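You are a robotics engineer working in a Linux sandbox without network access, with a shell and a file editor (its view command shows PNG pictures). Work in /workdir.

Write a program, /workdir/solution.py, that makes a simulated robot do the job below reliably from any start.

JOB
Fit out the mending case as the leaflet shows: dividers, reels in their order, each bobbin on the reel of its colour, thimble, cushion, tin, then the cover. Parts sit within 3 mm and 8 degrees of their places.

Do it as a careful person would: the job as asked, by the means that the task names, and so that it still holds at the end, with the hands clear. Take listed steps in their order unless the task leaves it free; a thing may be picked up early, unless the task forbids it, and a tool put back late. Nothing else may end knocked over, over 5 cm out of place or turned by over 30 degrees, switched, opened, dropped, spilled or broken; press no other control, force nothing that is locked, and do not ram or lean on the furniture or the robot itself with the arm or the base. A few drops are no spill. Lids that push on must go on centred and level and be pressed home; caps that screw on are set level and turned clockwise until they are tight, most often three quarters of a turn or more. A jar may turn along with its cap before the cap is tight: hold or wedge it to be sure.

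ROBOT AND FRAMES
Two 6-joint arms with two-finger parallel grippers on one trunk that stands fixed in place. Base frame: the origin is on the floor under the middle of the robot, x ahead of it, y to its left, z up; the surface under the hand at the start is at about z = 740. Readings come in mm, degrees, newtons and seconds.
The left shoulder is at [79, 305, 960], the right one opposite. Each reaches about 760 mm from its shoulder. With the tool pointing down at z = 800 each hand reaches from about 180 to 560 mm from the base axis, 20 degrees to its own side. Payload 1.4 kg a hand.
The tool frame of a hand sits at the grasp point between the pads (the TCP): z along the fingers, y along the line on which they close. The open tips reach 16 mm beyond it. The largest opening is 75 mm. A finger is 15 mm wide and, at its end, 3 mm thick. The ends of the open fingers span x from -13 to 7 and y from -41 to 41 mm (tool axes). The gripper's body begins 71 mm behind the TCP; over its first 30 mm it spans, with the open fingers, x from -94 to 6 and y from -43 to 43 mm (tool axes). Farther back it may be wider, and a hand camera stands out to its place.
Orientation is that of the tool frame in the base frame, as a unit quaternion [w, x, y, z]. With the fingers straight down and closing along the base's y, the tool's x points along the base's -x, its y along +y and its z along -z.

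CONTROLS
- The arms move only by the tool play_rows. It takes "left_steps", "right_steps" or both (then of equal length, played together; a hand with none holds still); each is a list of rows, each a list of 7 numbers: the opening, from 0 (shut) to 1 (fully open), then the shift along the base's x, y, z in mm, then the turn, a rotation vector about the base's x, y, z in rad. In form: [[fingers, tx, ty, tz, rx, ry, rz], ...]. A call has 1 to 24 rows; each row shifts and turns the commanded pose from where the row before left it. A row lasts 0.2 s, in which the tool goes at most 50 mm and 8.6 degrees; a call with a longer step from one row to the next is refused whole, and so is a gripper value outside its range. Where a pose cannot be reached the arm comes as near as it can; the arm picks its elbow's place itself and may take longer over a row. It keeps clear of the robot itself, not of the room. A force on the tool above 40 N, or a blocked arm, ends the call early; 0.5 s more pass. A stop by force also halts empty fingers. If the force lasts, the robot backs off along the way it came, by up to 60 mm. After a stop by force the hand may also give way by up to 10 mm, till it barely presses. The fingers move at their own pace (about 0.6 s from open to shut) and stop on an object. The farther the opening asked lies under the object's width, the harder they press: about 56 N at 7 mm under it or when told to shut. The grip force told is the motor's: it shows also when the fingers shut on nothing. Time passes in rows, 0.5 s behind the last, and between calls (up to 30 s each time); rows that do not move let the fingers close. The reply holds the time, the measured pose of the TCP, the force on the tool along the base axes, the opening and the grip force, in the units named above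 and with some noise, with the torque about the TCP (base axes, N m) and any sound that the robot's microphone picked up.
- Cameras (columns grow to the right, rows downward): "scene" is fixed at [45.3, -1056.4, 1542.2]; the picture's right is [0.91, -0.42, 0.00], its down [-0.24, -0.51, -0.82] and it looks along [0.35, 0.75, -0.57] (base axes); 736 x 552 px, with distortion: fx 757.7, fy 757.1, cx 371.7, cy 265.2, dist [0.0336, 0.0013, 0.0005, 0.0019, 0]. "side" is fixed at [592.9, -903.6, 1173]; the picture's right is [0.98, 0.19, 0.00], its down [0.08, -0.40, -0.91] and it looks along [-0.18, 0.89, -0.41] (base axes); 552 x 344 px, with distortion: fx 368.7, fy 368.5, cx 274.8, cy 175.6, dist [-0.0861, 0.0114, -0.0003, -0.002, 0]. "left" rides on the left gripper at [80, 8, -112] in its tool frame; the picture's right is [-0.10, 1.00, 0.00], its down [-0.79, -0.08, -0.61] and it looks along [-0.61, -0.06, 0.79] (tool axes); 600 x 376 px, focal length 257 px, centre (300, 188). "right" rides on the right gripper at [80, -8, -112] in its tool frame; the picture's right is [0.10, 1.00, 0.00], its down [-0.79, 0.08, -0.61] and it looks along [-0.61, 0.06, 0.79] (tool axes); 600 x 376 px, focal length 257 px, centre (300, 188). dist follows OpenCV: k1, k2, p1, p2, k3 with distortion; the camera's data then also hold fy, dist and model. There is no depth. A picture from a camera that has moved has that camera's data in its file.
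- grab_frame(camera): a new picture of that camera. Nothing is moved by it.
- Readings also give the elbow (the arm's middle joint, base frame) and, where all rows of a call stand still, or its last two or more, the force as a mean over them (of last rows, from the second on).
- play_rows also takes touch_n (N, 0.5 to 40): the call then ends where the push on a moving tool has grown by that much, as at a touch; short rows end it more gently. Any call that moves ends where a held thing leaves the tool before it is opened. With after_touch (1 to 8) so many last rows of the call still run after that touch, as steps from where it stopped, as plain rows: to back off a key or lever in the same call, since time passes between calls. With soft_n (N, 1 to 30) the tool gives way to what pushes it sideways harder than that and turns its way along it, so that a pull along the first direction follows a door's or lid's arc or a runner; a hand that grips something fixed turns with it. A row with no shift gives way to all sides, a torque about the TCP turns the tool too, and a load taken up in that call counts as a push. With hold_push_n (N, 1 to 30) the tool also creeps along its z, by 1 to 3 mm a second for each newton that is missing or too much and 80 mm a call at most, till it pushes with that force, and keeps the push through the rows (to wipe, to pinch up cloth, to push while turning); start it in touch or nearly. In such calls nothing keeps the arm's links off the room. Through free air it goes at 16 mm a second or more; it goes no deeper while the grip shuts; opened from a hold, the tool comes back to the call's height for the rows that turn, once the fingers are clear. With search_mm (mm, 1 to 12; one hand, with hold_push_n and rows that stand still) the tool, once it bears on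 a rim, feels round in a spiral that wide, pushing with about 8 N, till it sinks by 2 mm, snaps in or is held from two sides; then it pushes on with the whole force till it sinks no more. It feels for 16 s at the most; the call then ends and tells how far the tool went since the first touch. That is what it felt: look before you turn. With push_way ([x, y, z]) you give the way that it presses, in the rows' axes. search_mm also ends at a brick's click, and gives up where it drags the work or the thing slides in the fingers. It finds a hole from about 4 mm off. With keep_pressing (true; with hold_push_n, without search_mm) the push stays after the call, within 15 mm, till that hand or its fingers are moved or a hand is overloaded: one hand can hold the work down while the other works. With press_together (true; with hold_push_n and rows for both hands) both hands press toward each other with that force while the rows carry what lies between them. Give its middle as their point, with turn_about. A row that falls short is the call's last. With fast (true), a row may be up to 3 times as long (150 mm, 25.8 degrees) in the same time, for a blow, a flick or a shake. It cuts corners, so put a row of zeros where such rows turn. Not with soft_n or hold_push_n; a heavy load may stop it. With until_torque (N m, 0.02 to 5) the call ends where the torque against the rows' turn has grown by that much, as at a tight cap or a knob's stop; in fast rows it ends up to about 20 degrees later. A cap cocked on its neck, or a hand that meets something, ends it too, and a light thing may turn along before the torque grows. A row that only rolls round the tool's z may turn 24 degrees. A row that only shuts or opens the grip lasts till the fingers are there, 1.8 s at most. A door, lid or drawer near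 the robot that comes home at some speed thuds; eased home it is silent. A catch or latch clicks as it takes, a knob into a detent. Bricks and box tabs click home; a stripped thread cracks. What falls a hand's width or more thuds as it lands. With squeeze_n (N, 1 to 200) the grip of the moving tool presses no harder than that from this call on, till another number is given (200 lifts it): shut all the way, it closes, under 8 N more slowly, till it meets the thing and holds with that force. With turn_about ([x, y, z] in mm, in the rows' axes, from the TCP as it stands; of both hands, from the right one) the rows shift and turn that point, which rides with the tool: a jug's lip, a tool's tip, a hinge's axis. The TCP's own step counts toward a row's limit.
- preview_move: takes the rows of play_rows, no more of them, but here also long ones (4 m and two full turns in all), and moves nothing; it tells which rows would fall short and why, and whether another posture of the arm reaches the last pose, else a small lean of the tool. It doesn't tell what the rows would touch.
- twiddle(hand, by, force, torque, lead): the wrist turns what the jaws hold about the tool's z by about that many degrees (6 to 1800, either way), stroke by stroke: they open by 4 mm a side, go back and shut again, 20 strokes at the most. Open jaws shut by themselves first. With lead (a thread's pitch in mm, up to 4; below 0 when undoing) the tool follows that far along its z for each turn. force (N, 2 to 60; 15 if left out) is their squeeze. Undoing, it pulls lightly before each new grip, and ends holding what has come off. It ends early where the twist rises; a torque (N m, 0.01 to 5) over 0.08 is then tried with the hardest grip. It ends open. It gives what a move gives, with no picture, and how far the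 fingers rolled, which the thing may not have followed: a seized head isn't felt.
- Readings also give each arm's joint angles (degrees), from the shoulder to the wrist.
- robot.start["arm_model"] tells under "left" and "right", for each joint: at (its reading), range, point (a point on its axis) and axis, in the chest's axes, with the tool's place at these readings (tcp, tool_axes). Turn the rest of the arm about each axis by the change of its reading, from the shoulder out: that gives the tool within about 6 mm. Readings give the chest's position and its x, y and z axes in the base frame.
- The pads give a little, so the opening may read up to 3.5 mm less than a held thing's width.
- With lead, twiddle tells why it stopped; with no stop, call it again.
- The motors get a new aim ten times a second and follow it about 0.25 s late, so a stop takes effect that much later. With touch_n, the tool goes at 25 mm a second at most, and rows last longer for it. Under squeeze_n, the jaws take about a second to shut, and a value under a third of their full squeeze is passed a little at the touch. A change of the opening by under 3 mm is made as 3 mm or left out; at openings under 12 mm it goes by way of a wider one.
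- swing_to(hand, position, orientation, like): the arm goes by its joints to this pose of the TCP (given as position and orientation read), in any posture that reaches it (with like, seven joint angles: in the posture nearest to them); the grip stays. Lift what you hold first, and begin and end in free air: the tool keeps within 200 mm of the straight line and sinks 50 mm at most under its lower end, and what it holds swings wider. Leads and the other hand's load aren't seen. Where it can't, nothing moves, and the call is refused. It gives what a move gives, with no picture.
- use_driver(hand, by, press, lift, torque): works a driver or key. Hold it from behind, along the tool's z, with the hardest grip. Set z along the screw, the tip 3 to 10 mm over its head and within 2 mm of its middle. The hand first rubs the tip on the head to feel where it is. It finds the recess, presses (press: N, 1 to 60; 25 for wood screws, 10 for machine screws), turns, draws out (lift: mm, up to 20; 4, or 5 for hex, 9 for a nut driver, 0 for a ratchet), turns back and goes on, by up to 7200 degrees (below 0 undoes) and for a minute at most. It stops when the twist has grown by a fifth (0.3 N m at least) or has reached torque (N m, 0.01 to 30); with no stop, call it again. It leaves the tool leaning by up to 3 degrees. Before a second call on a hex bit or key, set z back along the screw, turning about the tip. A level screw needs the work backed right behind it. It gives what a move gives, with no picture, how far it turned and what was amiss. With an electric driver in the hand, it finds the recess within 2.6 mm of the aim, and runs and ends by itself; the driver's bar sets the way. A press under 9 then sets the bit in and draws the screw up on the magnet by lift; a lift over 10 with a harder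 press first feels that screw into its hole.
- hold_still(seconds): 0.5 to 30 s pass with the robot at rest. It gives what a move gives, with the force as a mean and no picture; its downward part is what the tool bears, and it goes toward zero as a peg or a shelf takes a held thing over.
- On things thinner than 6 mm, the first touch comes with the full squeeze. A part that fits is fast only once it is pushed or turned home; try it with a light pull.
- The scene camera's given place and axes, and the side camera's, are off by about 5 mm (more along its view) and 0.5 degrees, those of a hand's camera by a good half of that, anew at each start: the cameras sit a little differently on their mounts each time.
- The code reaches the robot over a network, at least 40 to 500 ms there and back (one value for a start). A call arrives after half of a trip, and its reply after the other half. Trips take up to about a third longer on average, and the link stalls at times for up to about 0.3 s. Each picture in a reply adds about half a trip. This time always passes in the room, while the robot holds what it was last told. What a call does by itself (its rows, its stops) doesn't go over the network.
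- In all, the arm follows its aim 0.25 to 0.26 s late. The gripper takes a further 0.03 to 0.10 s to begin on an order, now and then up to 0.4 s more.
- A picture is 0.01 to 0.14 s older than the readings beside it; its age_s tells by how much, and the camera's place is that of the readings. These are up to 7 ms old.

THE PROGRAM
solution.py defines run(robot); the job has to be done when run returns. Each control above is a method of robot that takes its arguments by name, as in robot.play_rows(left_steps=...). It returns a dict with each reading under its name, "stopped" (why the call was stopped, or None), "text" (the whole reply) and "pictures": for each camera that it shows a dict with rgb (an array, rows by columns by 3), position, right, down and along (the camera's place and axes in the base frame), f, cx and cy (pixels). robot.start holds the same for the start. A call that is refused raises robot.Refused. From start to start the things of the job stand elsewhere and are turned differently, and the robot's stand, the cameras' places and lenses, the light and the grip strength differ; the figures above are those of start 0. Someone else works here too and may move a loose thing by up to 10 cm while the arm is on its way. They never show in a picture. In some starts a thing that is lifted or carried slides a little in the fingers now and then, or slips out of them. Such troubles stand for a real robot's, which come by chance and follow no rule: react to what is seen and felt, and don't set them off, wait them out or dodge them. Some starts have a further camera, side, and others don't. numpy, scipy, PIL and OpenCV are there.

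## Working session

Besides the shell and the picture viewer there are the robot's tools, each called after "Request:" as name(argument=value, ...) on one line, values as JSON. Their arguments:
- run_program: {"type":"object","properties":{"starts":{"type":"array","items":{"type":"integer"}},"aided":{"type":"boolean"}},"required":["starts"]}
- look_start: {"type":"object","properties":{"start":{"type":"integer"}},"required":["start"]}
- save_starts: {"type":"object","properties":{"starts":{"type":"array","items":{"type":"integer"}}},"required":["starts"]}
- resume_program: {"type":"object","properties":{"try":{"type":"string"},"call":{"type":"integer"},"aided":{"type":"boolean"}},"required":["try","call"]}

Start 0 reads:
time: 0.0
left_position: [304.5, 383.9, 960.9]
left_orientation: [-0.001, -0.002, 1.0, 0.004]
left_ft_force: [-0.5, 0.7, -1.1]
left_wrist_torque: [0.0, -0.01, 0.0]
left_width: 75.0
left_grasp_force: 0.1
left_joint angles: [-15.9, 6.2, 0.0, 102.4, 71.3, 90.4, -15.8]
left_elbow: [106.9, 313.0, 1221.9]
right_position: [309.4, -244.6, 1002.6]
right_orientation: [0.0, -0.001, 1.0, 0.002]
right_ft_force: [-0.1, -0.4, -0.1]
right_wrist_torque: [-0.02, 0.04, 0.01]
right_width: 75.0
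right_grasp_force: 0.0
right_joint angles: [10.6, 5.9, 0.0, 93.3, 80.8, 89.8, 10.4]
right_elbow: [105.9, -291.1, 1222.9]
chest position: [-0.1, 0.3, 960.0]
chest axes: [[1.0, 0.0, 0.0], [0.0, 1.0, 0.0], [0.0, 0.0, 1.0]]
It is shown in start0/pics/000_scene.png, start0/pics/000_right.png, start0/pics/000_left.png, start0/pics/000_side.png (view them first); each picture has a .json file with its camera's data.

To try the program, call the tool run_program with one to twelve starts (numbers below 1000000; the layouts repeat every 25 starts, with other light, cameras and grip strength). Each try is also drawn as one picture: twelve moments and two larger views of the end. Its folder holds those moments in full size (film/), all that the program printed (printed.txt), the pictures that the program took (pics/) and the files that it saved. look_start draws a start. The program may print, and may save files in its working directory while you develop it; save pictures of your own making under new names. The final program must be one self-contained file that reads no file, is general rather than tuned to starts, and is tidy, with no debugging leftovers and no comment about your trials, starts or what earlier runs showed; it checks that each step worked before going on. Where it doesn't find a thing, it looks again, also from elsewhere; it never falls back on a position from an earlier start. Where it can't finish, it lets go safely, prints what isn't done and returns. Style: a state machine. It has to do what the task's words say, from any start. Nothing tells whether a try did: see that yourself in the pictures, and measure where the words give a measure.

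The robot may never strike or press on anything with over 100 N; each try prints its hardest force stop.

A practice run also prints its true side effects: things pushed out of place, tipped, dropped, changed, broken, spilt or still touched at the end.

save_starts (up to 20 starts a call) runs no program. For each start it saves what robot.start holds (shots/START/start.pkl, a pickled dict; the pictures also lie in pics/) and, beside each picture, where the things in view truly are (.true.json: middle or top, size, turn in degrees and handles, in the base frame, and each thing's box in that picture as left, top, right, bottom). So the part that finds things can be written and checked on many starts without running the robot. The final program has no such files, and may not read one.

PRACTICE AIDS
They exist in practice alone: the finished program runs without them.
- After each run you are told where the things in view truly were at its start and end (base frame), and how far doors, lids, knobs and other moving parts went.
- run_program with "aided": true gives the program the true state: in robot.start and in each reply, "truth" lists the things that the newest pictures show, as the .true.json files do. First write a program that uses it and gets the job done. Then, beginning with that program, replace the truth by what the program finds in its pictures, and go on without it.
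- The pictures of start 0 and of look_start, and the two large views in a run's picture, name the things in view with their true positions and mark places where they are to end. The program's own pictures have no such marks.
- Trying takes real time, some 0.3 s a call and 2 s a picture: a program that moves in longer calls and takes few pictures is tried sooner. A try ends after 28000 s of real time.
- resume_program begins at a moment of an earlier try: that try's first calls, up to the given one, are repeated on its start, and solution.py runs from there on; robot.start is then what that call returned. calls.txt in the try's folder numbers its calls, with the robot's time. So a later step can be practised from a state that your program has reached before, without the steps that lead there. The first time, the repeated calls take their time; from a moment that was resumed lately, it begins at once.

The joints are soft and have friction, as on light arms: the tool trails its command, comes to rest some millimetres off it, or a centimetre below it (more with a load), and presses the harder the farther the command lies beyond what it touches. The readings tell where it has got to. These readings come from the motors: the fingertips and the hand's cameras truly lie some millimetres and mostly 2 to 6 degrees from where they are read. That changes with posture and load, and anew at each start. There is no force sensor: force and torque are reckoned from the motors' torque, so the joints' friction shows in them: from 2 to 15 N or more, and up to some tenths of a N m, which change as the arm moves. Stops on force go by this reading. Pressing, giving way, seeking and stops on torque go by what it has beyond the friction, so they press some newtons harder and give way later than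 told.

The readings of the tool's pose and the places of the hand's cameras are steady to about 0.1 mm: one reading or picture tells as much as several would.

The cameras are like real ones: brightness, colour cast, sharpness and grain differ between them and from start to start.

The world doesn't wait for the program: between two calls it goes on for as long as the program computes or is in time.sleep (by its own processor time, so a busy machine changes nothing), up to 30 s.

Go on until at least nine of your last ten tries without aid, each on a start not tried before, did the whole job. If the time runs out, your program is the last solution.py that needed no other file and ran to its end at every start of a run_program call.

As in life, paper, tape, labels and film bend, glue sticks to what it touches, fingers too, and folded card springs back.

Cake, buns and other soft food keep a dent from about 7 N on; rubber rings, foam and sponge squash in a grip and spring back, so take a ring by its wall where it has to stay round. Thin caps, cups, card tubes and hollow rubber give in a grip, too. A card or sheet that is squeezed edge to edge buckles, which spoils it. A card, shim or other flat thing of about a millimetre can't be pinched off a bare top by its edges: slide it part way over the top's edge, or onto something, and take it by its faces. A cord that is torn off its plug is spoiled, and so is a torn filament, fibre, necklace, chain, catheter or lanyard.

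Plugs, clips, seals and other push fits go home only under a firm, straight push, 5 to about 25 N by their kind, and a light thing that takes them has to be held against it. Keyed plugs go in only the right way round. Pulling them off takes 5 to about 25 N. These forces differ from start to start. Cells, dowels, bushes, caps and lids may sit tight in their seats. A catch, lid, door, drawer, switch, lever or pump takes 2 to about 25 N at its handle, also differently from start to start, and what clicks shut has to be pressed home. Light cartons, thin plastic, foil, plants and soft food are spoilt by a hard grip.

```bash
cd /workdir; ls -laR . | head -50; for f in start0/pics/*.json; do echo $f; cat $f; echo; done; nproc; free -g; python3 -V; pip list 2>/dev/null
```

```text
.:
total 16
drwxr-xr-x  4 agent agent 4096 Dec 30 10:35 .
drwxr-xr-x 22 root  root  4096 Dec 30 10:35 ..
drwxr-xr-x  2 agent agent 4096 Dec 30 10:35 pics
drwxr-xr-x  3 agent agent 4096 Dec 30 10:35 start0

./pics:
total 8
drwxr-xr-x 2 agent agent 4096 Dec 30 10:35 .
drwxr-xr-x 4 agent agent 4096 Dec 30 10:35 ..

./start0:
total 12
drwxr-xr-x 3 agent agent 4096 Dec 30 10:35 .
drwxr-xr-x 4 agent agent 4096 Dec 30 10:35 ..
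drwxr-xr-x 2 agent agent 4096 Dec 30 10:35 pics

./start0/pics:
total 1488
drwxr-xr-x 2 agent agent   4096 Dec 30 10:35 .
drwxr-xr-x 3 agent agent   4096 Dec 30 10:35 ..
-rw-r--r-- 1 agent agent    196 Jan  1  1970 000_left.json
-rw-r--r-- 1 agent agent 336657 Jan  1  1970 000_left.png
-rw-r--r-- 1 agent agent    195 Jan  1  1970 000_right.json
-rw-r--r-- 1 agent agent 316246 Jan  1  1970 000_right.png
-rw-r--r-- 1 agent agent    273 Jan  1  1970 000_scene.json
-rw-r--r-- 1 agent agent 531535 Jan  1  1970 000_scene.png
-rw-r--r-- 1 agent agent    275 Jan  1  1970 000_side.json
-rw-r--r-- 1 agent agent 303284 Jan  1  1970 000_side.png
start0/pics/000_left.json
{"position": [225.5, 390.5, 1073.3], "right": [0.0947, 0.9955, 0.0073], "down": [0.7875, -0.0794, 0.6111], "along": [0.609, -0.0521, -0.7915], "f": 256.8, "cx": 300.0, "cy": 188.0, "age_s": 0.031}
start0/pics/000_right.json
{"position": [229.8, -253.1, 1113.5], "right": [-0.1002, 0.995, 0.0035], "down": [0.7865, 0.0771, 0.6128], "along": [0.6094, 0.0642, -0.7903], "f": 256.8, "cx": 300.0, "cy": 188.0, "age_s": 0.04}
start0/pics/000_scene.json
{"position": [45.3, -1056.4, 1542.2], "right": [0.9057, -0.4239, 0.0], "down": [-0.2407, -0.5142, -0.8232], "along": [0.349, 0.7456, -0.5677], "f": 757.7, "cx": 371.7, "cy": 265.2, "fy": 757.1, "dist": [0.0336, 0.0013, 0.0005, 0.0019, 0], "model": "radial", "age_s": 0.043}
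start0/pics/000_side.json
{"position": [592.9, -903.6, 1173.0], "right": [0.9813, 0.1924, 0.0], "down": [0.0791, -0.4031, -0.9117], "along": [-0.1755, 0.8947, -0.4108], "f": 368.7, "cx": 274.8, "cy": 175.6, "fy": 368.5, "dist": [-0.0861, 0.0114, -0.0003, -0.002, 0], "model": "radial", "age_s": 0.029}
2
               total        used        free      shared  buff/cache   available
Mem:               3           0           3           0           0           3
Swap:              0           0           0
Python 3.13.15
```

View /workdir/start0/pics/000_scene.png

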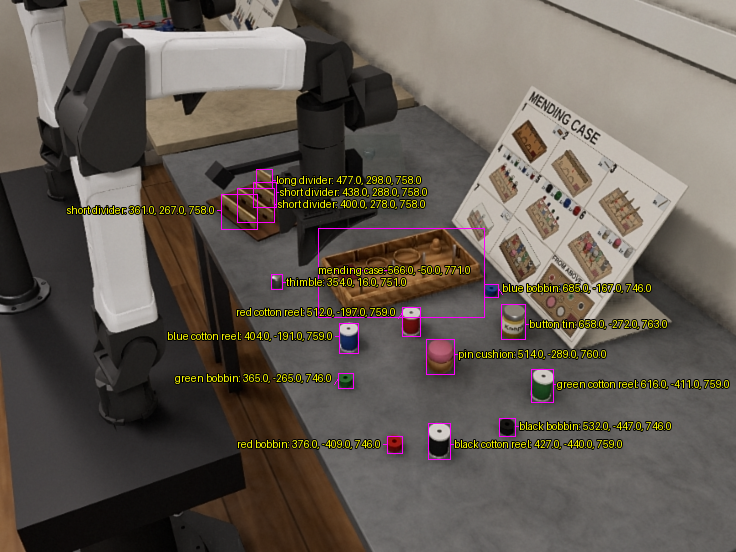

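View /workdir/start0/pics/000_right.png

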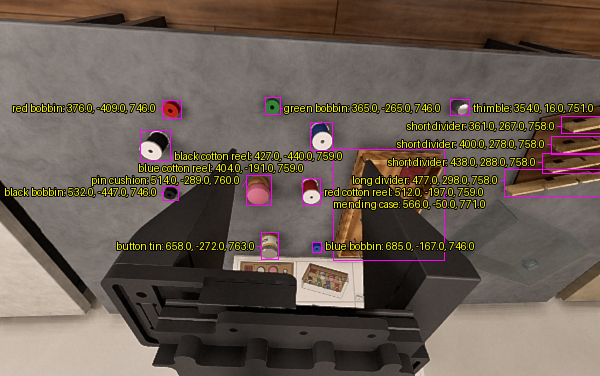

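View /workdir/start0/pics/000_left.png

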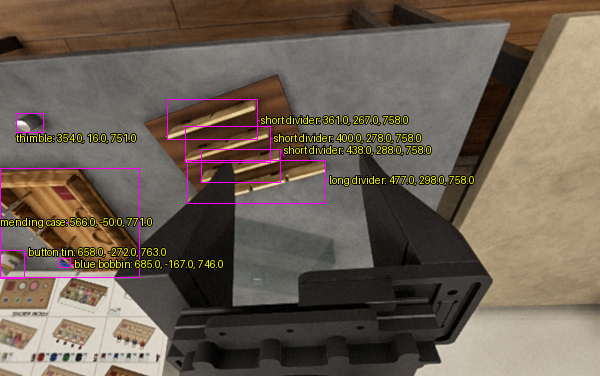

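View /workdir/start0/pics/000_side.png

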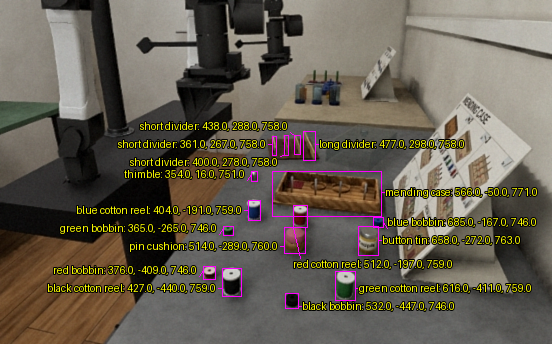

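Request:
save_starts(starts=[0,1,2,3,4,5,6,7,8,9,10,11,12,13,14,15,16,17,18,19])

```text
shots/0: start.pkl, pics/000_scene.true.json, pics/000_right.true.json, pics/000_left.true.json, pics/000_side.true.json
shots/1: start.pkl, pics/000_scene.true.json, pics/000_right.true.json, pics/000_left.true.json, pics/000_side.true.json
shots/2: start.pkl, pics/000_scene.true.json, pics/000_right.true.json, pics/000_left.true.json, pics/000_side.true.json
shots/3: start.pkl, pics/000_scene.true.json, pics/000_right.true.json, pics/000_left.true.json, pics/000_side.true.json
shots/4: start.pkl, pics/000_scene.true.json, pics/000_right.true.json, pics/000_left.true.json, pics/000_side.true.json
shots/5: start.pkl, pics/000_scene.true.json, pics/000_right.true.json, pics/000_left.true.json, pics/000_side.true.json
shots/6: start.pkl, pics/000_scene.true.json, pics/000_right.true.json, pics/000_left.true.json, pics/000_side.true.json
shots/7: start.pkl, pics/000_scene.true.json, pics/000_right.true.json, pics/000_left.true.json, pics/000_side.true.json
shots/8: start.pkl, pics/000_scene.true.json, pics/000_right.true.json, pics/000_left.true.json, pics/000_side.true.json
shots/9: start.pkl, pics/000_scene.true.json, pics/000_right.true.json, pics/000_left.true.json, pics/000_side.true.json
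shots/10: start.pkl, pics/000_scene.true.json, pics/000_right.true.json, pics/000_left.true.json, pics/000_side.true.json
shots/11: start.pkl, pics/000_scene.true.json, pics/000_right.true.json, pics/000_left.true.json, pics/000_side.true.json
shots/12: start.pkl, pics/000_scene.true.json, pics/000_right.true.json, pics/000_left.true.json, pics/000_side.true.json
shots/13: start.pkl, pics/000_scene.true.json, pics/000_right.true.json, pics/000_left.true.json, pics/000_side.true.json
shots/14: start.pkl, pics/000_scene.true.json, pics/000_right.true.json, pics/000_left.true.json, pics/000_side.true.json
shots/15: start.pkl, pics/000_scene.true.json, pics/000_right.true.json, pics/000_left.true.json, pics/000_side.true.json
shots/16: start.pkl, pics/000_scene.true.json, pics/000_right.true.json, pics/000_left.true.json, pics/000_side.true.json
shots/17: start.pkl, pics/000_scene.true.json, pics/000_right.true.json, pics/000_left.true.json, pics/000_side.true.json
shots/18: start.pkl, pics/000_scene.true.json, pics/000_right.true.json, pics/000_left.true.json, pics/000_side.true.json
shots/19: start.pkl, pics/000_scene.true.json, pics/000_right.true.json, pics/000_left.true.json, pics/000_side.true.json
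```

```bash
cd /workdir; python3 -c "
import numpy, scipy, cv2, PIL
print(numpy.__version__, scipy.__version__, cv2.__version__, PIL.__version__)"; python3 -c "import matplotlib" ; python3 -c "import torch"; python3 -c "import sklearn"; which gcc g++ cc; ls shots shots/0 shots/0/*
```

```text
2.3.5 1.16.1 4.12.0 12.3.0
shots/0/start.pkl

shots:
0
1
10
11
12
13
14
15
16
17
18
19
2
3
4
5
6
7
8
9

shots/0:
pics
start.pkl

shots/0/pics:
000_left.json
000_left.png
000_left.true.json
000_right.json
000_right.png
000_right.true.json
000_scene.json
000_scene.png
000_scene.true.json
000_side.json
000_side.png
000_side.true.json
Traceback (most recent call last):
  File "<string>", line 1, in <module>
    import matplotlib
ModuleNotFoundError: No module named 'matplotlib'
Traceback (most recent call last):
  File "<string>", line 1, in <module>
    import torch
ModuleNotFoundError: No module named 'torch'
Traceback (most recent call last):
  File "<string>", line 1, in <module>
    import sklearn
ModuleNotFoundError: No module named 'sklearn'
which: no gcc in (/usr/local/sbin:/usr/local/bin:/usr/sbin:/usr/bin:/sbin:/bin)
which: no g++ in (/usr/local/sbin:/usr/local/bin:/usr/sbin:/usr/bin:/sbin:/bin)
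which: no cc in (/usr/local/sbin:/usr/local/bin:/usr/sbin:/usr/bin:/sbin:/bin)
```

```bash
cd /workdir; cat shots/0/pics/000_scene.true.json; echo; cat shots/0/pics/000_left.true.json; echo; python3 -c "
import pickle
d=pickle.load(open('shots/0/start.pkl','rb'))
for k,v in d.items():
    if k=='pictures':
        for c,p in v.items(): print(c,{a:(b if a!='rgb' else b.shape) for a,b in p.items()})
    else: print(k,v)
"
```

```text
{"time_s": 0.0, "things": [{"name": "mending case", "centre": [566.0, -50.0, 771.0], "size": [261.0, 149.0, 62.0], "yaw": 179.0, "tilt": 0, "foot_top_z": [740.0, 802.0], "box": [318, 228, 484, 317]}, {"name": "long divider", "centre": [477.0, 298.0, 758.0], "size": [239.0, 4.0, 24.0], "yaw": -75.0, "tilt": 0, "foot_top_z": [746.0, 770.0], "box": [256, 169, 272, 188]}, {"name": "short divider", "centre": [361.0, 267.0, 758.0], "size": [127.0, 4.0, 24.0], "yaw": -75.0, "tilt": 0, "foot_top_z": [746.0, 770.0], "box": [221, 194, 257, 229]}, {"name": "short divider", "centre": [400.0, 278.0, 758.0], "size": [127.0, 4.0, 24.0], "yaw": -75.0, "tilt": 0, "foot_top_z": [746.0, 770.0], "box": [237, 188, 274, 222]}, {"name": "short divider", "centre": [438.0, 288.0, 758.0], "size": [127.0, 4.0, 24.0], "yaw": -75.0, "tilt": 0, "foot_top_z": [746.0, 770.0], "box": [253, 182, 276, 207]}, {"name": "red cotton reel", "centre": [512.0, -197.0, 759.0], "size": [28.0, 29.0, 38.0], "yaw": -4.0, "tilt": 0, "foot_top_z": [740.0, 778.0], "box": [402, 307, 420, 336]}, {"name": "red bobbin", "centre": [376.0, -409.0, 746.0], "size": [20.0, 21.0, 12.0], "yaw": -168.0, "tilt": 0, "foot_top_z": [740.0, 752.0], "box": [387, 436, 402, 453]}, {"name": "blue cotton reel", "centre": [404.0, -191.0, 759.0], "size": [28.0, 29.0, 38.0], "yaw": -91.0, "tilt": 0, "foot_top_z": [740.0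, 778.0], "box": [339, 323, 358, 353]}, {"name": "blue bobbin", "centre": [685.0, -167.0, 746.0], "size": [20.0, 21.0, 12.0], "yaw": -36.0, "tilt": 0, "foot_top_z": [740.0, 752.0], "box": [484, 284, 498, 297]}, {"name": "green cotton reel", "centre": [616.0, -411.0, 759.0], "size": [28.0, 29.0, 38.0], "yaw": -46.0, "tilt": 0, "foot_top_z": [740.0, 778.0], "box": [531, 369, 553, 402]}, {"name": "green bobbin", "centre": [365.0, -265.0, 746.0], "size": [20.0, 21.0, 12.0], "yaw": -102.0, "tilt": 0, "foot_top_z": [740.0, 752.0], "box": [338, 373, 353, 388]}, {"name": "black cotton reel", "centre": [427.0, -440.0, 759.0], "size": [28.0, 29.0, 38.0], "yaw": 178.0, "tilt": 0, "foot_top_z": [740.0, 778.0], "box": [428, 423, 450, 459]}, {"name": "black bobbin", "centre": [532.0, -447.0, 746.0], "size": [20.0, 21.0, 12.0], "yaw": 144.0, "tilt": 0, "foot_top_z": [740.0, 752.0], "box": [499, 418, 515, 436]}, {"name": "thimble", "centre": [354.0, 16.0, 751.0], "size": [18.0, 18.0, 23.0], "yaw": -10.0, "tilt": 0, "foot_top_z": [740.0, 763.0], "box": [271, 274, 282, 289]}, {"name": "pin cushion", "centre": [514.0, -289.0, 760.0], "size": [41.0, 41.0, 41.0], "yaw": 148.0, "tilt": 0, "foot_top_z": [740.0, 781.0], "box": [426, 339, 454, 374]}, {"name": "button tin", "centre": [658.0, -272.0, 763.0], "size": [34.0, 34.0, 46.0], "yaw": -113.0, "tilt": 0, "foot_top_z": [740.0, 786.0], "box": [501, 304, 525, 339]}]}
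{"time_s": 0.0, "things": [{"name": "mending case", "centre": [566.0, -50.0, 771.0], "size": [261.0, 149.0, 62.0], "yaw": 179.0, "tilt": 0, "foot_top_z": [740.0, 802.0], "box": [0, 168, 139, 277]}, {"name": "long divider", "centre": [477.0, 298.0, 758.0], "size": [239.0, 4.0, 24.0], "yaw": -75.0, "tilt": 0, "foot_top_z": [746.0, 770.0], "box": [187, 160, 325, 203]}, {"name": "short divider", "centre": [361.0, 267.0, 758.0], "size": [127.0, 4.0, 24.0], "yaw": -75.0, "tilt": 0, "foot_top_z": [746.0, 770.0], "box": [167, 99, 257, 139]}, {"name": "short divider", "centre": [400.0, 278.0, 758.0], "size": [127.0, 4.0, 24.0], "yaw": -75.0, "tilt": 0, "foot_top_z": [746.0, 770.0], "box": [185, 126, 270, 162]}, {"name": "short divider", "centre": [438.0, 288.0, 758.0], "size": [127.0, 4.0, 24.0], "yaw": -75.0, "tilt": 0, "foot_top_z": [746.0, 770.0], "box": [201, 149, 280, 182]}, {"name": "red cotton reel", "centre": [512.0, -197.0, 759.0], "size": [28.0, 29.0, 38.0], "yaw": -4.0, "tilt": 0, "foot_top_z": [740.0, 778.0]}, {"name": "red bobbin", "centre": [376.0, -409.0, 746.0], "size": [20.0, 21.0, 12.0], "yaw": -168.0, "tilt": 0, "foot_top_z": [740.0, 752.0]}, {"name": "blue cotton reel", "centre": [404.0, -191.0, 759.0], "size": [28.0, 29.0, 38.0], "yaw": -91.0, "tilt": 0, "foot_top_z": [740.0, 778.0]}, {"name": "blue bobbin", "centre": [685.0, -167.0, 746.0], "size": [20.0, 21.0, 12.0], "yaw": -36.0, "tilt": 0, "foot_top_z": [740.0, 752.0], "box": [59, 258, 70, 267]}, {"name": "green cotton reel", "centre": [616.0, -411.0, 759.0], "size": [28.0, 29.0, 38.0], "yaw": -46.0, "tilt": 0, "foot_top_z": [740.0, 778.0]}, {"name": "green bobbin", "centre": [365.0, -265.0, 746.0], "size": [20.0, 21.0, 12.0], "yaw": -102.0, "tilt": 0, "foot_top_z": [740.0, 752.0]}, {"name": "black cotton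 reel", "centre": [427.0, -440.0, 759.0], "size": [28.0, 29.0, 38.0], "yaw": 178.0, "tilt": 0, "foot_top_z": [740.0, 778.0]}, {"name": "black bobbin", "centre": [532.0, -447.0, 746.0], "size": [20.0, 21.0, 12.0], "yaw": 144.0, "tilt": 0, "foot_top_z": [740.0, 752.0]}, {"name": "thimble", "centre": [354.0, 16.0, 751.0], "size": [18.0, 18.0, 23.0], "yaw": -10.0, "tilt": 0, "foot_top_z": [740.0, 763.0], "box": [16, 113, 43, 132]}, {"name": "pin cushion", "centre": [514.0, -289.0, 760.0], "size": [41.0, 41.0, 41.0], "yaw": 148.0, "tilt": 0, "foot_top_z": [740.0, 781.0]}, {"name": "button tin", "centre": [658.0, -272.0, 763.0], "size": [34.0, 34.0, 46.0], "yaw": -113.0, "tilt": 0, "foot_top_z": [740.0, 786.0], "box": [0, 250, 24, 278]}]}
stopped None
text time: 0.0
left_position: [304.5, 383.9, 960.9]
left_orientation: [-0.001, -0.002, 1.0, 0.004]
left_ft_force: [-0.5, 0.7, -1.1]
left_wrist_torque: [0.0, -0.01, 0.0]
left_width: 75.0
left_grasp_force: 0.1
left_joint angles: [-15.9, 6.2, 0.0, 102.4, 71.3, 90.4, -15.8]
left_elbow: [106.9, 313.0, 1221.9]
right_position: [309.4, -244.6, 1002.6]
right_orientation: [0.0, -0.001, 1.0, 0.002]
right_ft_force: [-0.1, -0.4, -0.1]
right_wrist_torque: [-0.02, 0.04, 0.01]
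right_width: 75.0
right_grasp_force: 0.0
right_joint angles: [10.6, 5.9, 0.0, 93.3, 80.8, 89.8, 10.4]
right_elbow: [105.9, -291.1, 1222.9]
chest position: [-0.1, 0.3, 960.0]
chest axes: [[1.0, 0.0, 0.0], [0.0, 1.0, 0.0], [0.0, 0.0, 1.0]]
time 0.0
left_position [304.5, 383.9, 960.9]
left_orientation [-0.001, -0.002, 1.0, 0.004]
left_ft_force [-0.5, 0.7, -1.1]
left_wrist_torque [0.0, -0.01, 0.0]
left_width 75.0
left_grasp_force 0.1
left_joint angles [-15.9, 6.2, 0.0, 102.4, 71.3, 90.4, -15.8]
left_elbow [106.9, 313.0, 1221.9]
right_position [309.4, -244.6, 1002.6]
right_orientation [0.0, -0.001, 1.0, 0.002]
right_ft_force [-0.1, -0.4, -0.1]
right_wrist_torque [-0.02, 0.04, 0.01]
right_width 75.0
right_grasp_force 0.0
right_joint angles [10.6, 5.9, 0.0, 93.3, 80.8, 89.8, 10.4]
right_elbow [105.9, -291.1, 1222.9]
chest position [-0.1, 0.3, 960.0]
chest axes [[1.0, 0.0, 0.0], [0.0, 1.0, 0.0], [0.0, 0.0, 1.0]]
scene {'position': array([   45.3, -1056.4,  1542.2]), 'right': array([ 0.9057, -0.4239,  0.    ]), 'down': array([-0.2407, -0.5142, -0.8232]), 'along': array([ 0.349 ,  0.7456, -0.5677]), 'f': 757.7, 'cx': 371.7, 'cy': 265.2, 'fy': 757.1, 'dist': array([0.0336, 0.0013, 0.0005, 0.0019, 0.    ]), 'model': 'radial', 'age_s': 0.043, 'rgb': (552, 736, 3)}
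right {'position': array([ 229.8, -253.1, 1113.5]), 'right': array([-0.1002,  0.995 ,  0.0035]), 'down': array([0.7865, 0.0771, 0.6128]), 'along': array([ 0.6094,  0.0642, -0.7903]), 'f': 256.8, 'cx': 300.0, 'cy': 188.0, 'age_s': 0.04, 'rgb': (376, 600, 3)}
left {'position': array([ 225.5,  390.5, 1073.3]), 'right': array([0.0947, 0.9955, 0.0073]), 'down': array([ 0.7875, -0.0794,  0.6111]), 'along': array([ 0.609 , -0.0521, -0.7915]), 'f': 256.8, 'cx': 300.0, 'cy': 188.0, 'age_s': 0.031, 'rgb': (376, 600, 3)}
side {'position': array([ 592.9, -903.6, 1173. ]), 'right': array([0.9813, 0.1924, 0.    ]), 'down': array([ 0.0791, -0.4031, -0.9117]), 'along': array([-0.1755,  0.8947, -0.4108]), 'f': 368.7, 'cx': 274.8, 'cy': 175.6, 'fy': 368.5, 'dist': array([-0.0861,  0.0114, -0.0003, -0.002 ,  0.    ]), 'model': 'radial', 'age_s': 0.029, 'rgb': (344, 552, 3)}
arm_model {'left': {'at': [-15.93, 6.24, 0.0, 102.36, 71.34, 90.45, -15.77], 'range': [[-148.0, 173.0], [-88.0, 118.0], [0.0, 0.0], [2.0, 175.0], [-88.0, 88.0], [2.0, 178.0], [-118.0, 118.0]], 'point': [[60.0, 300.0, -40.9], [79.2, 305.5, 0.0], [79.2, 305.5, 0.0], [106.8, 313.3, 262.4], [348.5, 382.3, 241.2], [386.6, 393.2, 167.2], [348.6, 382.6, 131.9]], 'axis': [[0.0, 0.0, -1.0], [-0.2745, 0.9616, 0.0], [0.0, 0.0, 0.0], [-0.2745, 0.9616, 0.0], [-0.2745, 0.9616, 0.0], [0.9616, 0.2745, 0.0012], [0.001, -0.0078, 1.0]], 'slides': [False, False, False, False, False, False, False], 'tcp': [304.4, 383.6, 0.9], 'tool_axes': [[-1.0, -0.0028, 0.001], [-0.0028, 1.0, 0.0079], [-0.001, 0.0078, -1.0]]}, 'right': {'at': [10.57, 5.9, 0.0, 93.26, 80.81, 89.8, 10.43], 'range': [[-148.0, 173.0], [-88.0, 118.0], [0.0, 0.0], [2.0, 175.0], [-88.0, 88.0], [2.0, 178.0], [-118.0, 118.0]], 'point': [[60.0, -300.0, -40.9], [79.7, -296.3, 0.0],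 [79.7, -296.3, 0.0], [106.4, -291.3, 262.6], [353.5, -245.2, 282.8], [392.4, -238.0, 208.8], [353.5, -245.1, 173.5]], 'axis': [[0.0, 0.0, 1.0], [-0.1834, 0.983, 0.0], [0.0, 0.0, 0.0], [-0.1834, 0.983, 0.0], [-0.1834, 0.983, 0.0], [-0.983, -0.1834, -0.0004], [-0.0002, 0.0035, -1.0]], 'slides': [False, False, False, False, False, False, False], 'tcp': [309.5, -244.8, 42.5], 'tool_axes': [[-1.0, -0.0024, 0.0002], [-0.0024, 1.0, 0.0035], [-0.0002, 0.0035, -1.0]]}}
```

Request:
save_starts(starts=[20,21,22,23,24])

```text
shots/20: start.pkl, pics/000_scene.true.json, pics/000_right.true.json, pics/000_left.true.json, pics/000_side.true.json
shots/21: start.pkl, pics/000_scene.true.json, pics/000_right.true.json, pics/000_left.true.json, pics/000_side.true.json
shots/22: start.pkl, pics/000_scene.true.json, pics/000_right.true.json, pics/000_left.true.json, pics/000_side.true.json
shots/23: start.pkl, pics/000_scene.true.json, pics/000_right.true.json, pics/000_left.true.json, pics/000_side.true.json
shots/24: start.pkl, pics/000_scene.true.json, pics/000_right.true.json, pics/000_left.true.json, pics/000_side.true.json
```

```bash
cd /workdir; mkdir -p v; python3 -c "
import json,glob,os
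for s in range(25):
    T={}
    for c in ['scene','left','right','side']:
        f=f'shots/{s}/pics/000_{c}.true.json'
        if os.path.exists(f):
            for t in json.load(open(f))['things']:
                T[(t['name'],tuple(t['centre']))]=t
    print('==',s, os.path.exists(f'shots/{s}/pics/000_side.png'), json.load(open(f'shots/{s}/pics/000_scene.json'))['position'])
    print('; '.join(f\"{t['name'].replace(' cotton','')} {[int(x) for x in t['centre']]}\"+(f\" {t['yaw']:.0f} {[int(x) for x in t['size']]}\" if 'div' in t['name'] or 'case' in t['name'] or 'cover' in t['name'] else '') for t in T.values()))
"
python3 -c "
from PIL import Image
ims=[Image.open(f'/workdir/shots/{s}/pics/000_scene.png') for s in range(25)]
for k in range(0,24,6):
    W=Image.new('RGB',(736*3,552*2))
    for i in range(6): W.paste(ims[k+i],((i%3)*736,(i//3)*552))
    W.save(f'/workdir/v/sc{k}.png')
"
```

```text
== 0 True [45.3, -1056.4, 1542.2]
mending case [566, -50, 771] 179 [261, 149, 62]; long divider [477, 298, 758] -75 [239, 4, 24]; short divider [361, 267, 758] -75 [127, 4, 24]; short divider [400, 278, 758] -75 [127, 4, 24]; short divider [438, 288, 758] -75 [127, 4, 24]; red reel [512, -197, 759]; red bobbin [376, -409, 746]; blue reel [404, -191, 759]; blue bobbin [685, -167, 746]; green reel [616, -411, 759]; green bobbin [365, -265, 746]; black reel [427, -440, 759]; black bobbin [532, -447, 746]; thimble [354, 16, 751]; pin cushion [514, -289, 760]; button tin [658, -272, 763]
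== 1 True [460.2, -875.0, 1465.2]
mending case [492, 13, 771] 94 [261, 149, 62]; long divider [463, 334, 758] -91 [239, 4, 24]; short divider [343, 337, 758] -91 [127, 4, 24]; short divider [383, 336, 758] -91 [127, 4, 24]; short divider [423, 335, 758] -91 [127, 4, 24]; red reel [543, -287, 759]; red bobbin [367, -40, 746]; blue reel [507, -173, 759]; blue bobbin [639, -94, 746]; green reel [537, -474, 759]; green bobbin [584, -229, 746]; black reel [326, 46, 759]; black bobbin [380, -150, 746]; thimble [628, -284, 751]; pin cushion [642, -341, 760]; button tin [538, -373, 763]
== 2 True [624.4, 546.3, 1652.5]
mending case [430, 22, 771] -91 [261, 149, 62]; long divider [371, 305, 758] -105 [239, 4, 24]; short divider [255, 335, 758] -105 [127, 4, 24]; short divider [293, 325, 758] -105 [127, 4, 24]; short divider [332, 315, 758] -105 [127, 4, 24]; red reel [318, 16, 759]; red bobbin [286, -158, 746]; blue reel [444, -452, 759]; blue bobbin [530, -385, 746]; green reel [423, -195, 759]; green bobbin [479, -173, 746]; black reel [332, -229, 759]; black bobbin [259, 7, 746]; thimble [275, -45, 751]; pin cushion [268, -319, 760]; button tin [264, -471, 763]
== 3 True [777.9, -572.2, 1508.0]
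mending case [503, 145, 771] -88 [261, 149, 62]; long divider [480, 460, 758] -56 [239, 4, 24]; short divider [381, 392, 758] -56 [127, 4, 24]; short divider [414, 415, 758] -56 [127, 4, 24]; short divider [447, 437, 758] -56 [127, 4, 24]; red reel [656, 201, 759]; red bobbin [459, -143, 746]; blue reel [379, -199, 759]; blue bobbin [512, -181, 746]; green reel [458, -86, 759]; green bobbin [646, 50, 746]; black reel [350, 68, 759]; black bobbin [325, -133, 746]; thimble [389, 196, 751]; pin cushion [623, -249, 760]; button tin [341, 138, 763]
== 4 True [360.1, -843.1, 1424.8]
mending case [665, 64, 771] -33 [261, 149, 62]; long divider [551, 340, 758] -98 [239, 4, 24]; short divider [432, 358, 758] -98 [127, 4, 24]; short divider [472, 352, 758] -98 [127, 4, 24]; short divider [511, 346, 758] -98 [127, 4, 24]; red reel [631, -191, 759]; red bobbin [534, -256, 746]; blue reel [592, -301, 759]; blue bobbin [428, -140, 746]; green reel [453, -288, 759]; green bobbin [699, -290, 746]; black reel [470, -38, 759]; black bobbin [450, 103, 746]; thimble [620, -136, 751]; pin cushion [730, -137, 760]; button tin [507, -140, 763]
== 5 True [783.1, -538.3, 1540.6]
mending case [571, 159, 771] -177 [261, 149, 62]; long divider [473, 406, 758] -100 [239, 4, 24]; short divider [355, 428, 758] -100 [127, 4, 24]; short divider [394, 421, 758] -100 [127, 4, 24]; short divider [434, 413, 758] -100 [127, 4, 24]; red reel [560, -190, 759]; red bobbin [641, 19, 746]; blue reel [442, 23, 759]; blue bobbin [392, 91, 746]; green reel [572, -305, 759]; green bobbin [392, -333, 746]; black reel [392, 176, 759]; black bobbin [529, -22, 746]; thimble [347, 227, 751]; pin cushion [573, -103, 760]; button tin [383, -270, 763]
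== 6 True [352.4, -636.7, 1455.3]
mending case [534, 111, 771] 4 [261, 149, 62]; long divider [534, 323, 758] -110 [239, 4, 24]; short divider [421, 363, 758] -110 [127, 4, 24]; short divider [458, 350, 758] -110 [127, 4, 24]; short divider [496, 336, 758] -110 [127, 4, 24]; red reel [420, -134, 759]; red bobbin [566, -323, 746]; blue reel [343, -93, 759]; blue bobbin [286, -41, 746]; green reel [617, -298, 759]; green bobbin [475, -53, 746]; black reel [422, -72, 759]; black bobbin [532, -201, 746]; thimble [322, 183, 751]; pin cushion [625, -201, 760]; button tin [355, 134, 763]
== 7 True [793.5, 552.1, 1638.3]
mending case [478, 118, 771] -17 [261, 149, 62]; long divider [395, 390, 758] -94 [239, 4, 24]; short divider [276, 398, 758] -94 [127, 4, 24]; short divider [316, 395, 758] -94 [127, 4, 24]; short divider [356, 393, 758] -94 [127, 4, 24]; red reel [383, -280, 759]; red bobbin [596, -223, 746]; blue reel [355, -141, 759]; blue bobbin [278, -19, 746]; green reel [484, -234, 759]; green bobbin [388, -28, 746]; black reel [495, -28, 759]; black bobbin [572, -132, 746]; thimble [536, -266, 751]; pin cushion [496, -131, 760]; button tin [409, -340, 763]
== 8 True [199.8, 906.0, 1404.1]
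mending case [618, 136, 771] 4 [261, 149, 62]; long divider [506, 367, 758] -95 [239, 4, 24]; short divider [386, 378, 758] -95 [127, 4, 24]; short divider [426, 374, 758] -95 [127, 4, 24]; short divider [466, 371, 758] -95 [127, 4, 24]; red reel [442, -112, 759]; red bobbin [390, -263, 746]; blue reel [408, -214, 759]; blue bobbin [469, -309, 746]; green reel [462, -167, 759]; green bobbin [376, 5, 746]; black reel [545, -41, 759]; black bobbin [658, -26, 746]; thimble [345, 166, 751]; pin cushion [738, -173, 760]; button tin [465, 9, 763]
== 9 True [826.0, -599.2, 1439.6]
mending case [499, 97, 771] 5 [261, 149, 62]; long divider [433, 388, 758] -86 [239, 4, 24]; short divider [313, 380, 758] -86 [127, 4, 24]; short divider [353, 383, 758] -86 [127, 4, 24]; short divider [393, 385, 758] -86 [127, 4, 24]; red reel [525, -192, 759]; red bobbin [317, 69, 746]; blue reel [373, -77, 759]; blue bobbin [281, -332, 746]; green reel [419, -228, 759]; green bobbin [581, -47, 746]; black reel [481, -25, 759]; black bobbin [518, -358, 746]; thimble [281, 245, 751]; pin cushion [297, 141, 760]; button tin [425, -308, 763]
== 10 True [-11.8, -654.4, 2044.8]
mending case [606, 48, 771] 102 [261, 149, 62]; long divider [516, 424, 758] -86 [239, 4, 24]; short divider [396, 415, 758] -86 [127, 4, 24]; short divider [436, 418, 758] -86 [127, 4, 24]; short divider [476, 421, 758] -86 [127, 4, 24]; red reel [716, -219, 759]; red bobbin [645, -388, 746]; blue reel [604, -230, 759]; blue bobbin [564, -165, 746]; green reel [525, -333, 759]; green bobbin [582, -302, 746]; black reel [486, -133, 759]; black bobbin [375, -387, 746]; thimble [559, -233, 751]; pin cushion [459, 79, 760]; button tin [394, -209, 763]
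== 11 True [-65.4, -994.6, 1576.3]
mending case [621, -10, 771] 97 [261, 149, 62]; long divider [504, 316, 758] -95 [239, 4, 24]; short divider [385, 326, 758] -95 [127, 4, 24]; short divider [425, 323, 758] -95 [127, 4, 24]; short divider [464, 319, 758] -95 [127, 4, 24]; red reel [502, -272, 759]; red bobbin [373, -33, 746]; blue reel [492, -146, 759]; blue bobbin [572, -466, 746]; green reel [536, -326, 759]; green bobbin [423, -334, 746]; black reel [523, -217, 759]; black bobbin [492, -424, 746]; thimble [495, -8, 751]; pin cushion [389, -215, 760]; button tin [632, -211, 763]
== 12 True [593.3, -556.6, 1609.6]
mending case [588, 84, 771] -81 [261, 149, 62]; long divider [516, 444, 758] -93 [239, 4, 24]; short divider [396, 452, 758] -93 [127, 4, 24]; short divider [436, 449, 758] -93 [127, 4, 24]; short divider [476, 447, 758] -93 [127, 4, 24]; red reel [387, -260, 759]; red bobbin [565, -164, 746]; blue reel [745, 190, 759]; blue bobbin [453, -11, 746]; green reel [462, -283, 759]; green bobbin [495, -182, 746]; black reel [613, -100, 759]; black bobbin [376, 14, 746]; thimble [426, -67, 751]; pin cushion [464, -359, 760]; button tin [499, -96, 763]
== 13 True [667.3, 1232.6, 1577.7]
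mending case [489, 109, 771] -5 [261, 149, 62]; long divider [480, 471, 758] -86 [239, 4, 24]; short divider [360, 464, 758] -86 [127, 4, 24]; short divider [400, 466, 758] -86 [127, 4, 24]; short divider [440, 469, 758] -86 [127, 4, 24]; red reel [555, -157, 759]; red bobbin [439, -58, 746]; blue reel [650, -31, 759]; blue bobbin [532, -228, 746]; green reel [722, -231, 759]; green bobbin [552, -39, 746]; black reel [311, 79, 759]; black bobbin [426, -5, 746]; thimble [443, 299, 751]; pin cushion [571, -356, 760]; button tin [334, -269, 763]
== 14 True [837.8, -878.5, 1774.3]
mending case [566, 100, 771] 130 [261, 149, 62]; long divider [470, 437, 758] -71 [239, 4, 24]; short divider [356, 398, 758] -71 [127, 4, 24]; short divider [394, 411, 758] -71 [127, 4, 24]; short divider [432, 424, 758] -71 [127, 4, 24]; red reel [319, 23, 759]; red bobbin [635, -153, 746]; blue reel [570, -348, 759]; blue bobbin [431, -273, 746]; green reel [567, -215, 759]; green bobbin [358, -104, 746]; black reel [472, -355, 759]; black bobbin [346, -286, 746]; thimble [597, -296, 751]; pin cushion [657, -260, 760]; button tin [457, -208, 763]
== 15 True [149.3, -1007.6, 1609.0]
mending case [516, 144, 771] 23 [261, 149, 62]; long divider [537, 418, 758] -101 [239, 4, 24]; short divider [420, 442, 758] -101 [127, 4, 24]; short divider [459, 434, 758] -101 [127, 4, 24]; short divider [498, 426, 758] -101 [127, 4, 24]; red reel [505, -90, 759]; red bobbin [577, -56, 746]; blue reel [661, -47, 759]; blue bobbin [596, -167, 746]; green reel [539, -411, 759]; green bobbin [526, -247, 746]; black reel [475, -254, 759]; black bobbin [761, -250, 746]; thimble [466, -18, 751]; pin cushion [403, -245, 760]; button tin [375, -351, 763]
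== 16 True [664.4, -476.2, 1736.5]
mending case [540, 110, 771] 132 [261, 149, 62]; long divider [484, 412, 758] -96 [239, 4, 24]; short divider [365, 425, 758] -96 [127, 4, 24]; short divider [405, 421, 758] -96 [127, 4, 24]; short divider [444, 416, 758] -96 [127, 4, 24]; red reel [471, -141, 759]; red bobbin [416, -153, 746]; blue reel [356, 234, 759]; blue bobbin [364, -122, 746]; green reel [316, -50, 759]; green bobbin [320, -386, 746]; black reel [519, -202, 759]; black bobbin [557, -126, 746]; thimble [661, -170, 751]; pin cushion [416, -341, 760]; button tin [494, -291, 763]
== 17 True [231.4, 521.1, 1675.2]
mending case [692, -33, 771] 82 [261, 149, 62]; long divider [596, 308, 758] -122 [239, 4, 24]; short divider [494, 372, 758] -122 [127, 4, 24]; short divider [528, 350, 758] -122 [127, 4, 24]; short divider [562, 329, 758] -122 [127, 4, 24]; red reel [549, -159, 759]; red bobbin [488, -133, 746]; blue reel [525, -491, 759]; blue bobbin [669, -225, 746]; green reel [428, -192, 759]; green bobbin [544, 34, 746]; black reel [496, -215, 759]; black bobbin [506, -372, 746]; thimble [590, -331, 751]; pin cushion [674, -394, 760]; button tin [473, -78, 763]
== 18 True [536.7, -581.1, 1687.5]
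mending case [503, 130, 771] 90 [261, 149, 62]; long divider [516, 403, 758] -88 [239, 4, 24]; short divider [396, 397, 758] -88 [127, 4, 24]; short divider [436, 399, 758] -88 [127, 4, 24]; short divider [476, 401, 758] -88 [127, 4, 24]; red reel [419, -187, 759]; red bobbin [597, -126, 746]; blue reel [639, -8, 759]; blue bobbin [506, -173, 746]; green reel [538, -222, 759]; green bobbin [389, 222, 746]; black reel [646, 80, 759]; black bobbin [362, 38, 746]; thimble [608, -76, 751]; pin cushion [655, -279, 760]; button tin [512, -279, 763]
== 19 True [925.5, -359.4, 1606.2]
mending case [607, 112, 771] 19 [261, 149, 62]; long divider [520, 421, 758] -95 [239, 4, 24]; short divider [401, 431, 758] -95 [127, 4, 24]; short divider [440, 428, 758] -95 [127, 4, 24]; short divider [480, 425, 758] -95 [127, 4, 24]; red reel [416, -153, 759]; red bobbin [624, -54, 746]; blue reel [731, -104, 759]; blue bobbin [613, -306, 746]; green reel [401, -211, 759]; green bobbin [663, -193, 746]; black reel [360, -304, 759]; black bobbin [495, -290, 746]; thimble [426, 269, 751]; pin cushion [414, 135, 760]; button tin [501, -121, 763]
== 20 True [780.8, 513.1, 1552.2]
mending case [526, -9, 771] -88 [261, 149, 62]; long divider [423, 289, 758] -71 [239, 4, 24]; short divider [309, 250, 758] -71 [127, 4, 24]; short divider [347, 263, 758] -71 [127, 4, 24]; short divider [385, 276, 758] -71 [127, 4, 24]; red reel [350, -338, 759]; red bobbin [282, -230, 746]; blue reel [371, -116, 759]; blue bobbin [447, -208, 746]; green reel [586, -219, 759]; green bobbin [279, -27, 746]; black reel [388, -24, 759]; black bobbin [318, -103, 746]; thimble [431, -427, 751]; pin cushion [509, -205, 760]; button tin [524, -341, 763]
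== 21 True [509.5, -856.2, 1397.8]
mending case [500, 74, 771] -78 [261, 149, 62]; long divider [525, 379, 758] -81 [239, 4, 24]; short divider [406, 361, 758] -81 [127, 4, 24]; short divider [446, 367, 758] -81 [127, 4, 24]; short divider [485, 373, 758] -81 [127, 4, 24]; red reel [493, -196, 759]; red bobbin [364, -311, 746]; blue reel [573, -121, 759]; blue bobbin [432, -332, 746]; green reel [319, -175, 759]; green bobbin [345, 126, 746]; black reel [390, -221, 759]; black bobbin [613, -267, 746]; thimble [446, -246, 751]; pin cushion [685, -7, 760]; button tin [678, -88, 763]
== 22 True [169.7, -408.7, 1651.3]
mending case [525, 58, 771] -66 [261, 149, 62]; long divider [419, 372, 758] -80 [239, 4, 24]; short divider [301, 351, 758] -80 [127, 4, 24]; short divider [340, 358, 758] -80 [127, 4, 24]; short divider [380, 365, 758] -80 [127, 4, 24]; red reel [355, -335, 759]; red bobbin [309, -270, 746]; blue reel [605, -146, 759]; blue bobbin [318, -219, 746]; green reel [567, -304, 759]; green bobbin [453, -208, 746]; black reel [377, -201, 759]; black bobbin [551, -119, 746]; thimble [611, -209, 751]; pin cushion [353, 154, 760]; button tin [466, -154, 763]
== 23 True [765.9, -510.4, 1678.9]
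mending case [501, 99, 771] -4 [261, 149, 62]; long divider [473, 396, 758] -93 [239, 4, 24]; short divider [353, 402, 758] -93 [127, 4, 24]; short divider [393, 400, 758] -93 [127, 4, 24]; short divider [433, 398, 758] -93 [127, 4, 24]; red reel [451, -462, 759]; red bobbin [326, -181, 746]; blue reel [684, -126, 759]; blue bobbin [384, -183, 746]; green reel [486, -268, 759]; green bobbin [711, 42, 746]; black reel [488, -63, 759]; black bobbin [600, -212, 746]; thimble [561, -250, 751]; pin cushion [545, -125, 760]; button tin [318, -307, 763]
== 24 True [802.4, 673.1, 1498.4]
mending case [453, 32, 771] -84 [261, 149, 62]; long divider [413, 357, 758] -76 [239, 4, 24]; short divider [297, 329, 758] -76 [127, 4, 24]; short divider [336, 338, 758] -76 [127, 4, 24]; short divider [375, 348, 758] -76 [127, 4, 24]; red reel [298, -37, 759]; red bobbin [288, -347, 746]; blue reel [468, -378, 759]; blue bobbin [583, -292, 746]; green reel [386, -249, 759]; green bobbin [320, -82, 746]; black reel [258, 35, 759]; black bobbin [597, 83, 746]; thimble [345, -313, 751]; pin cushion [594, -109, 760]; button tin [472, -217, 763]
```

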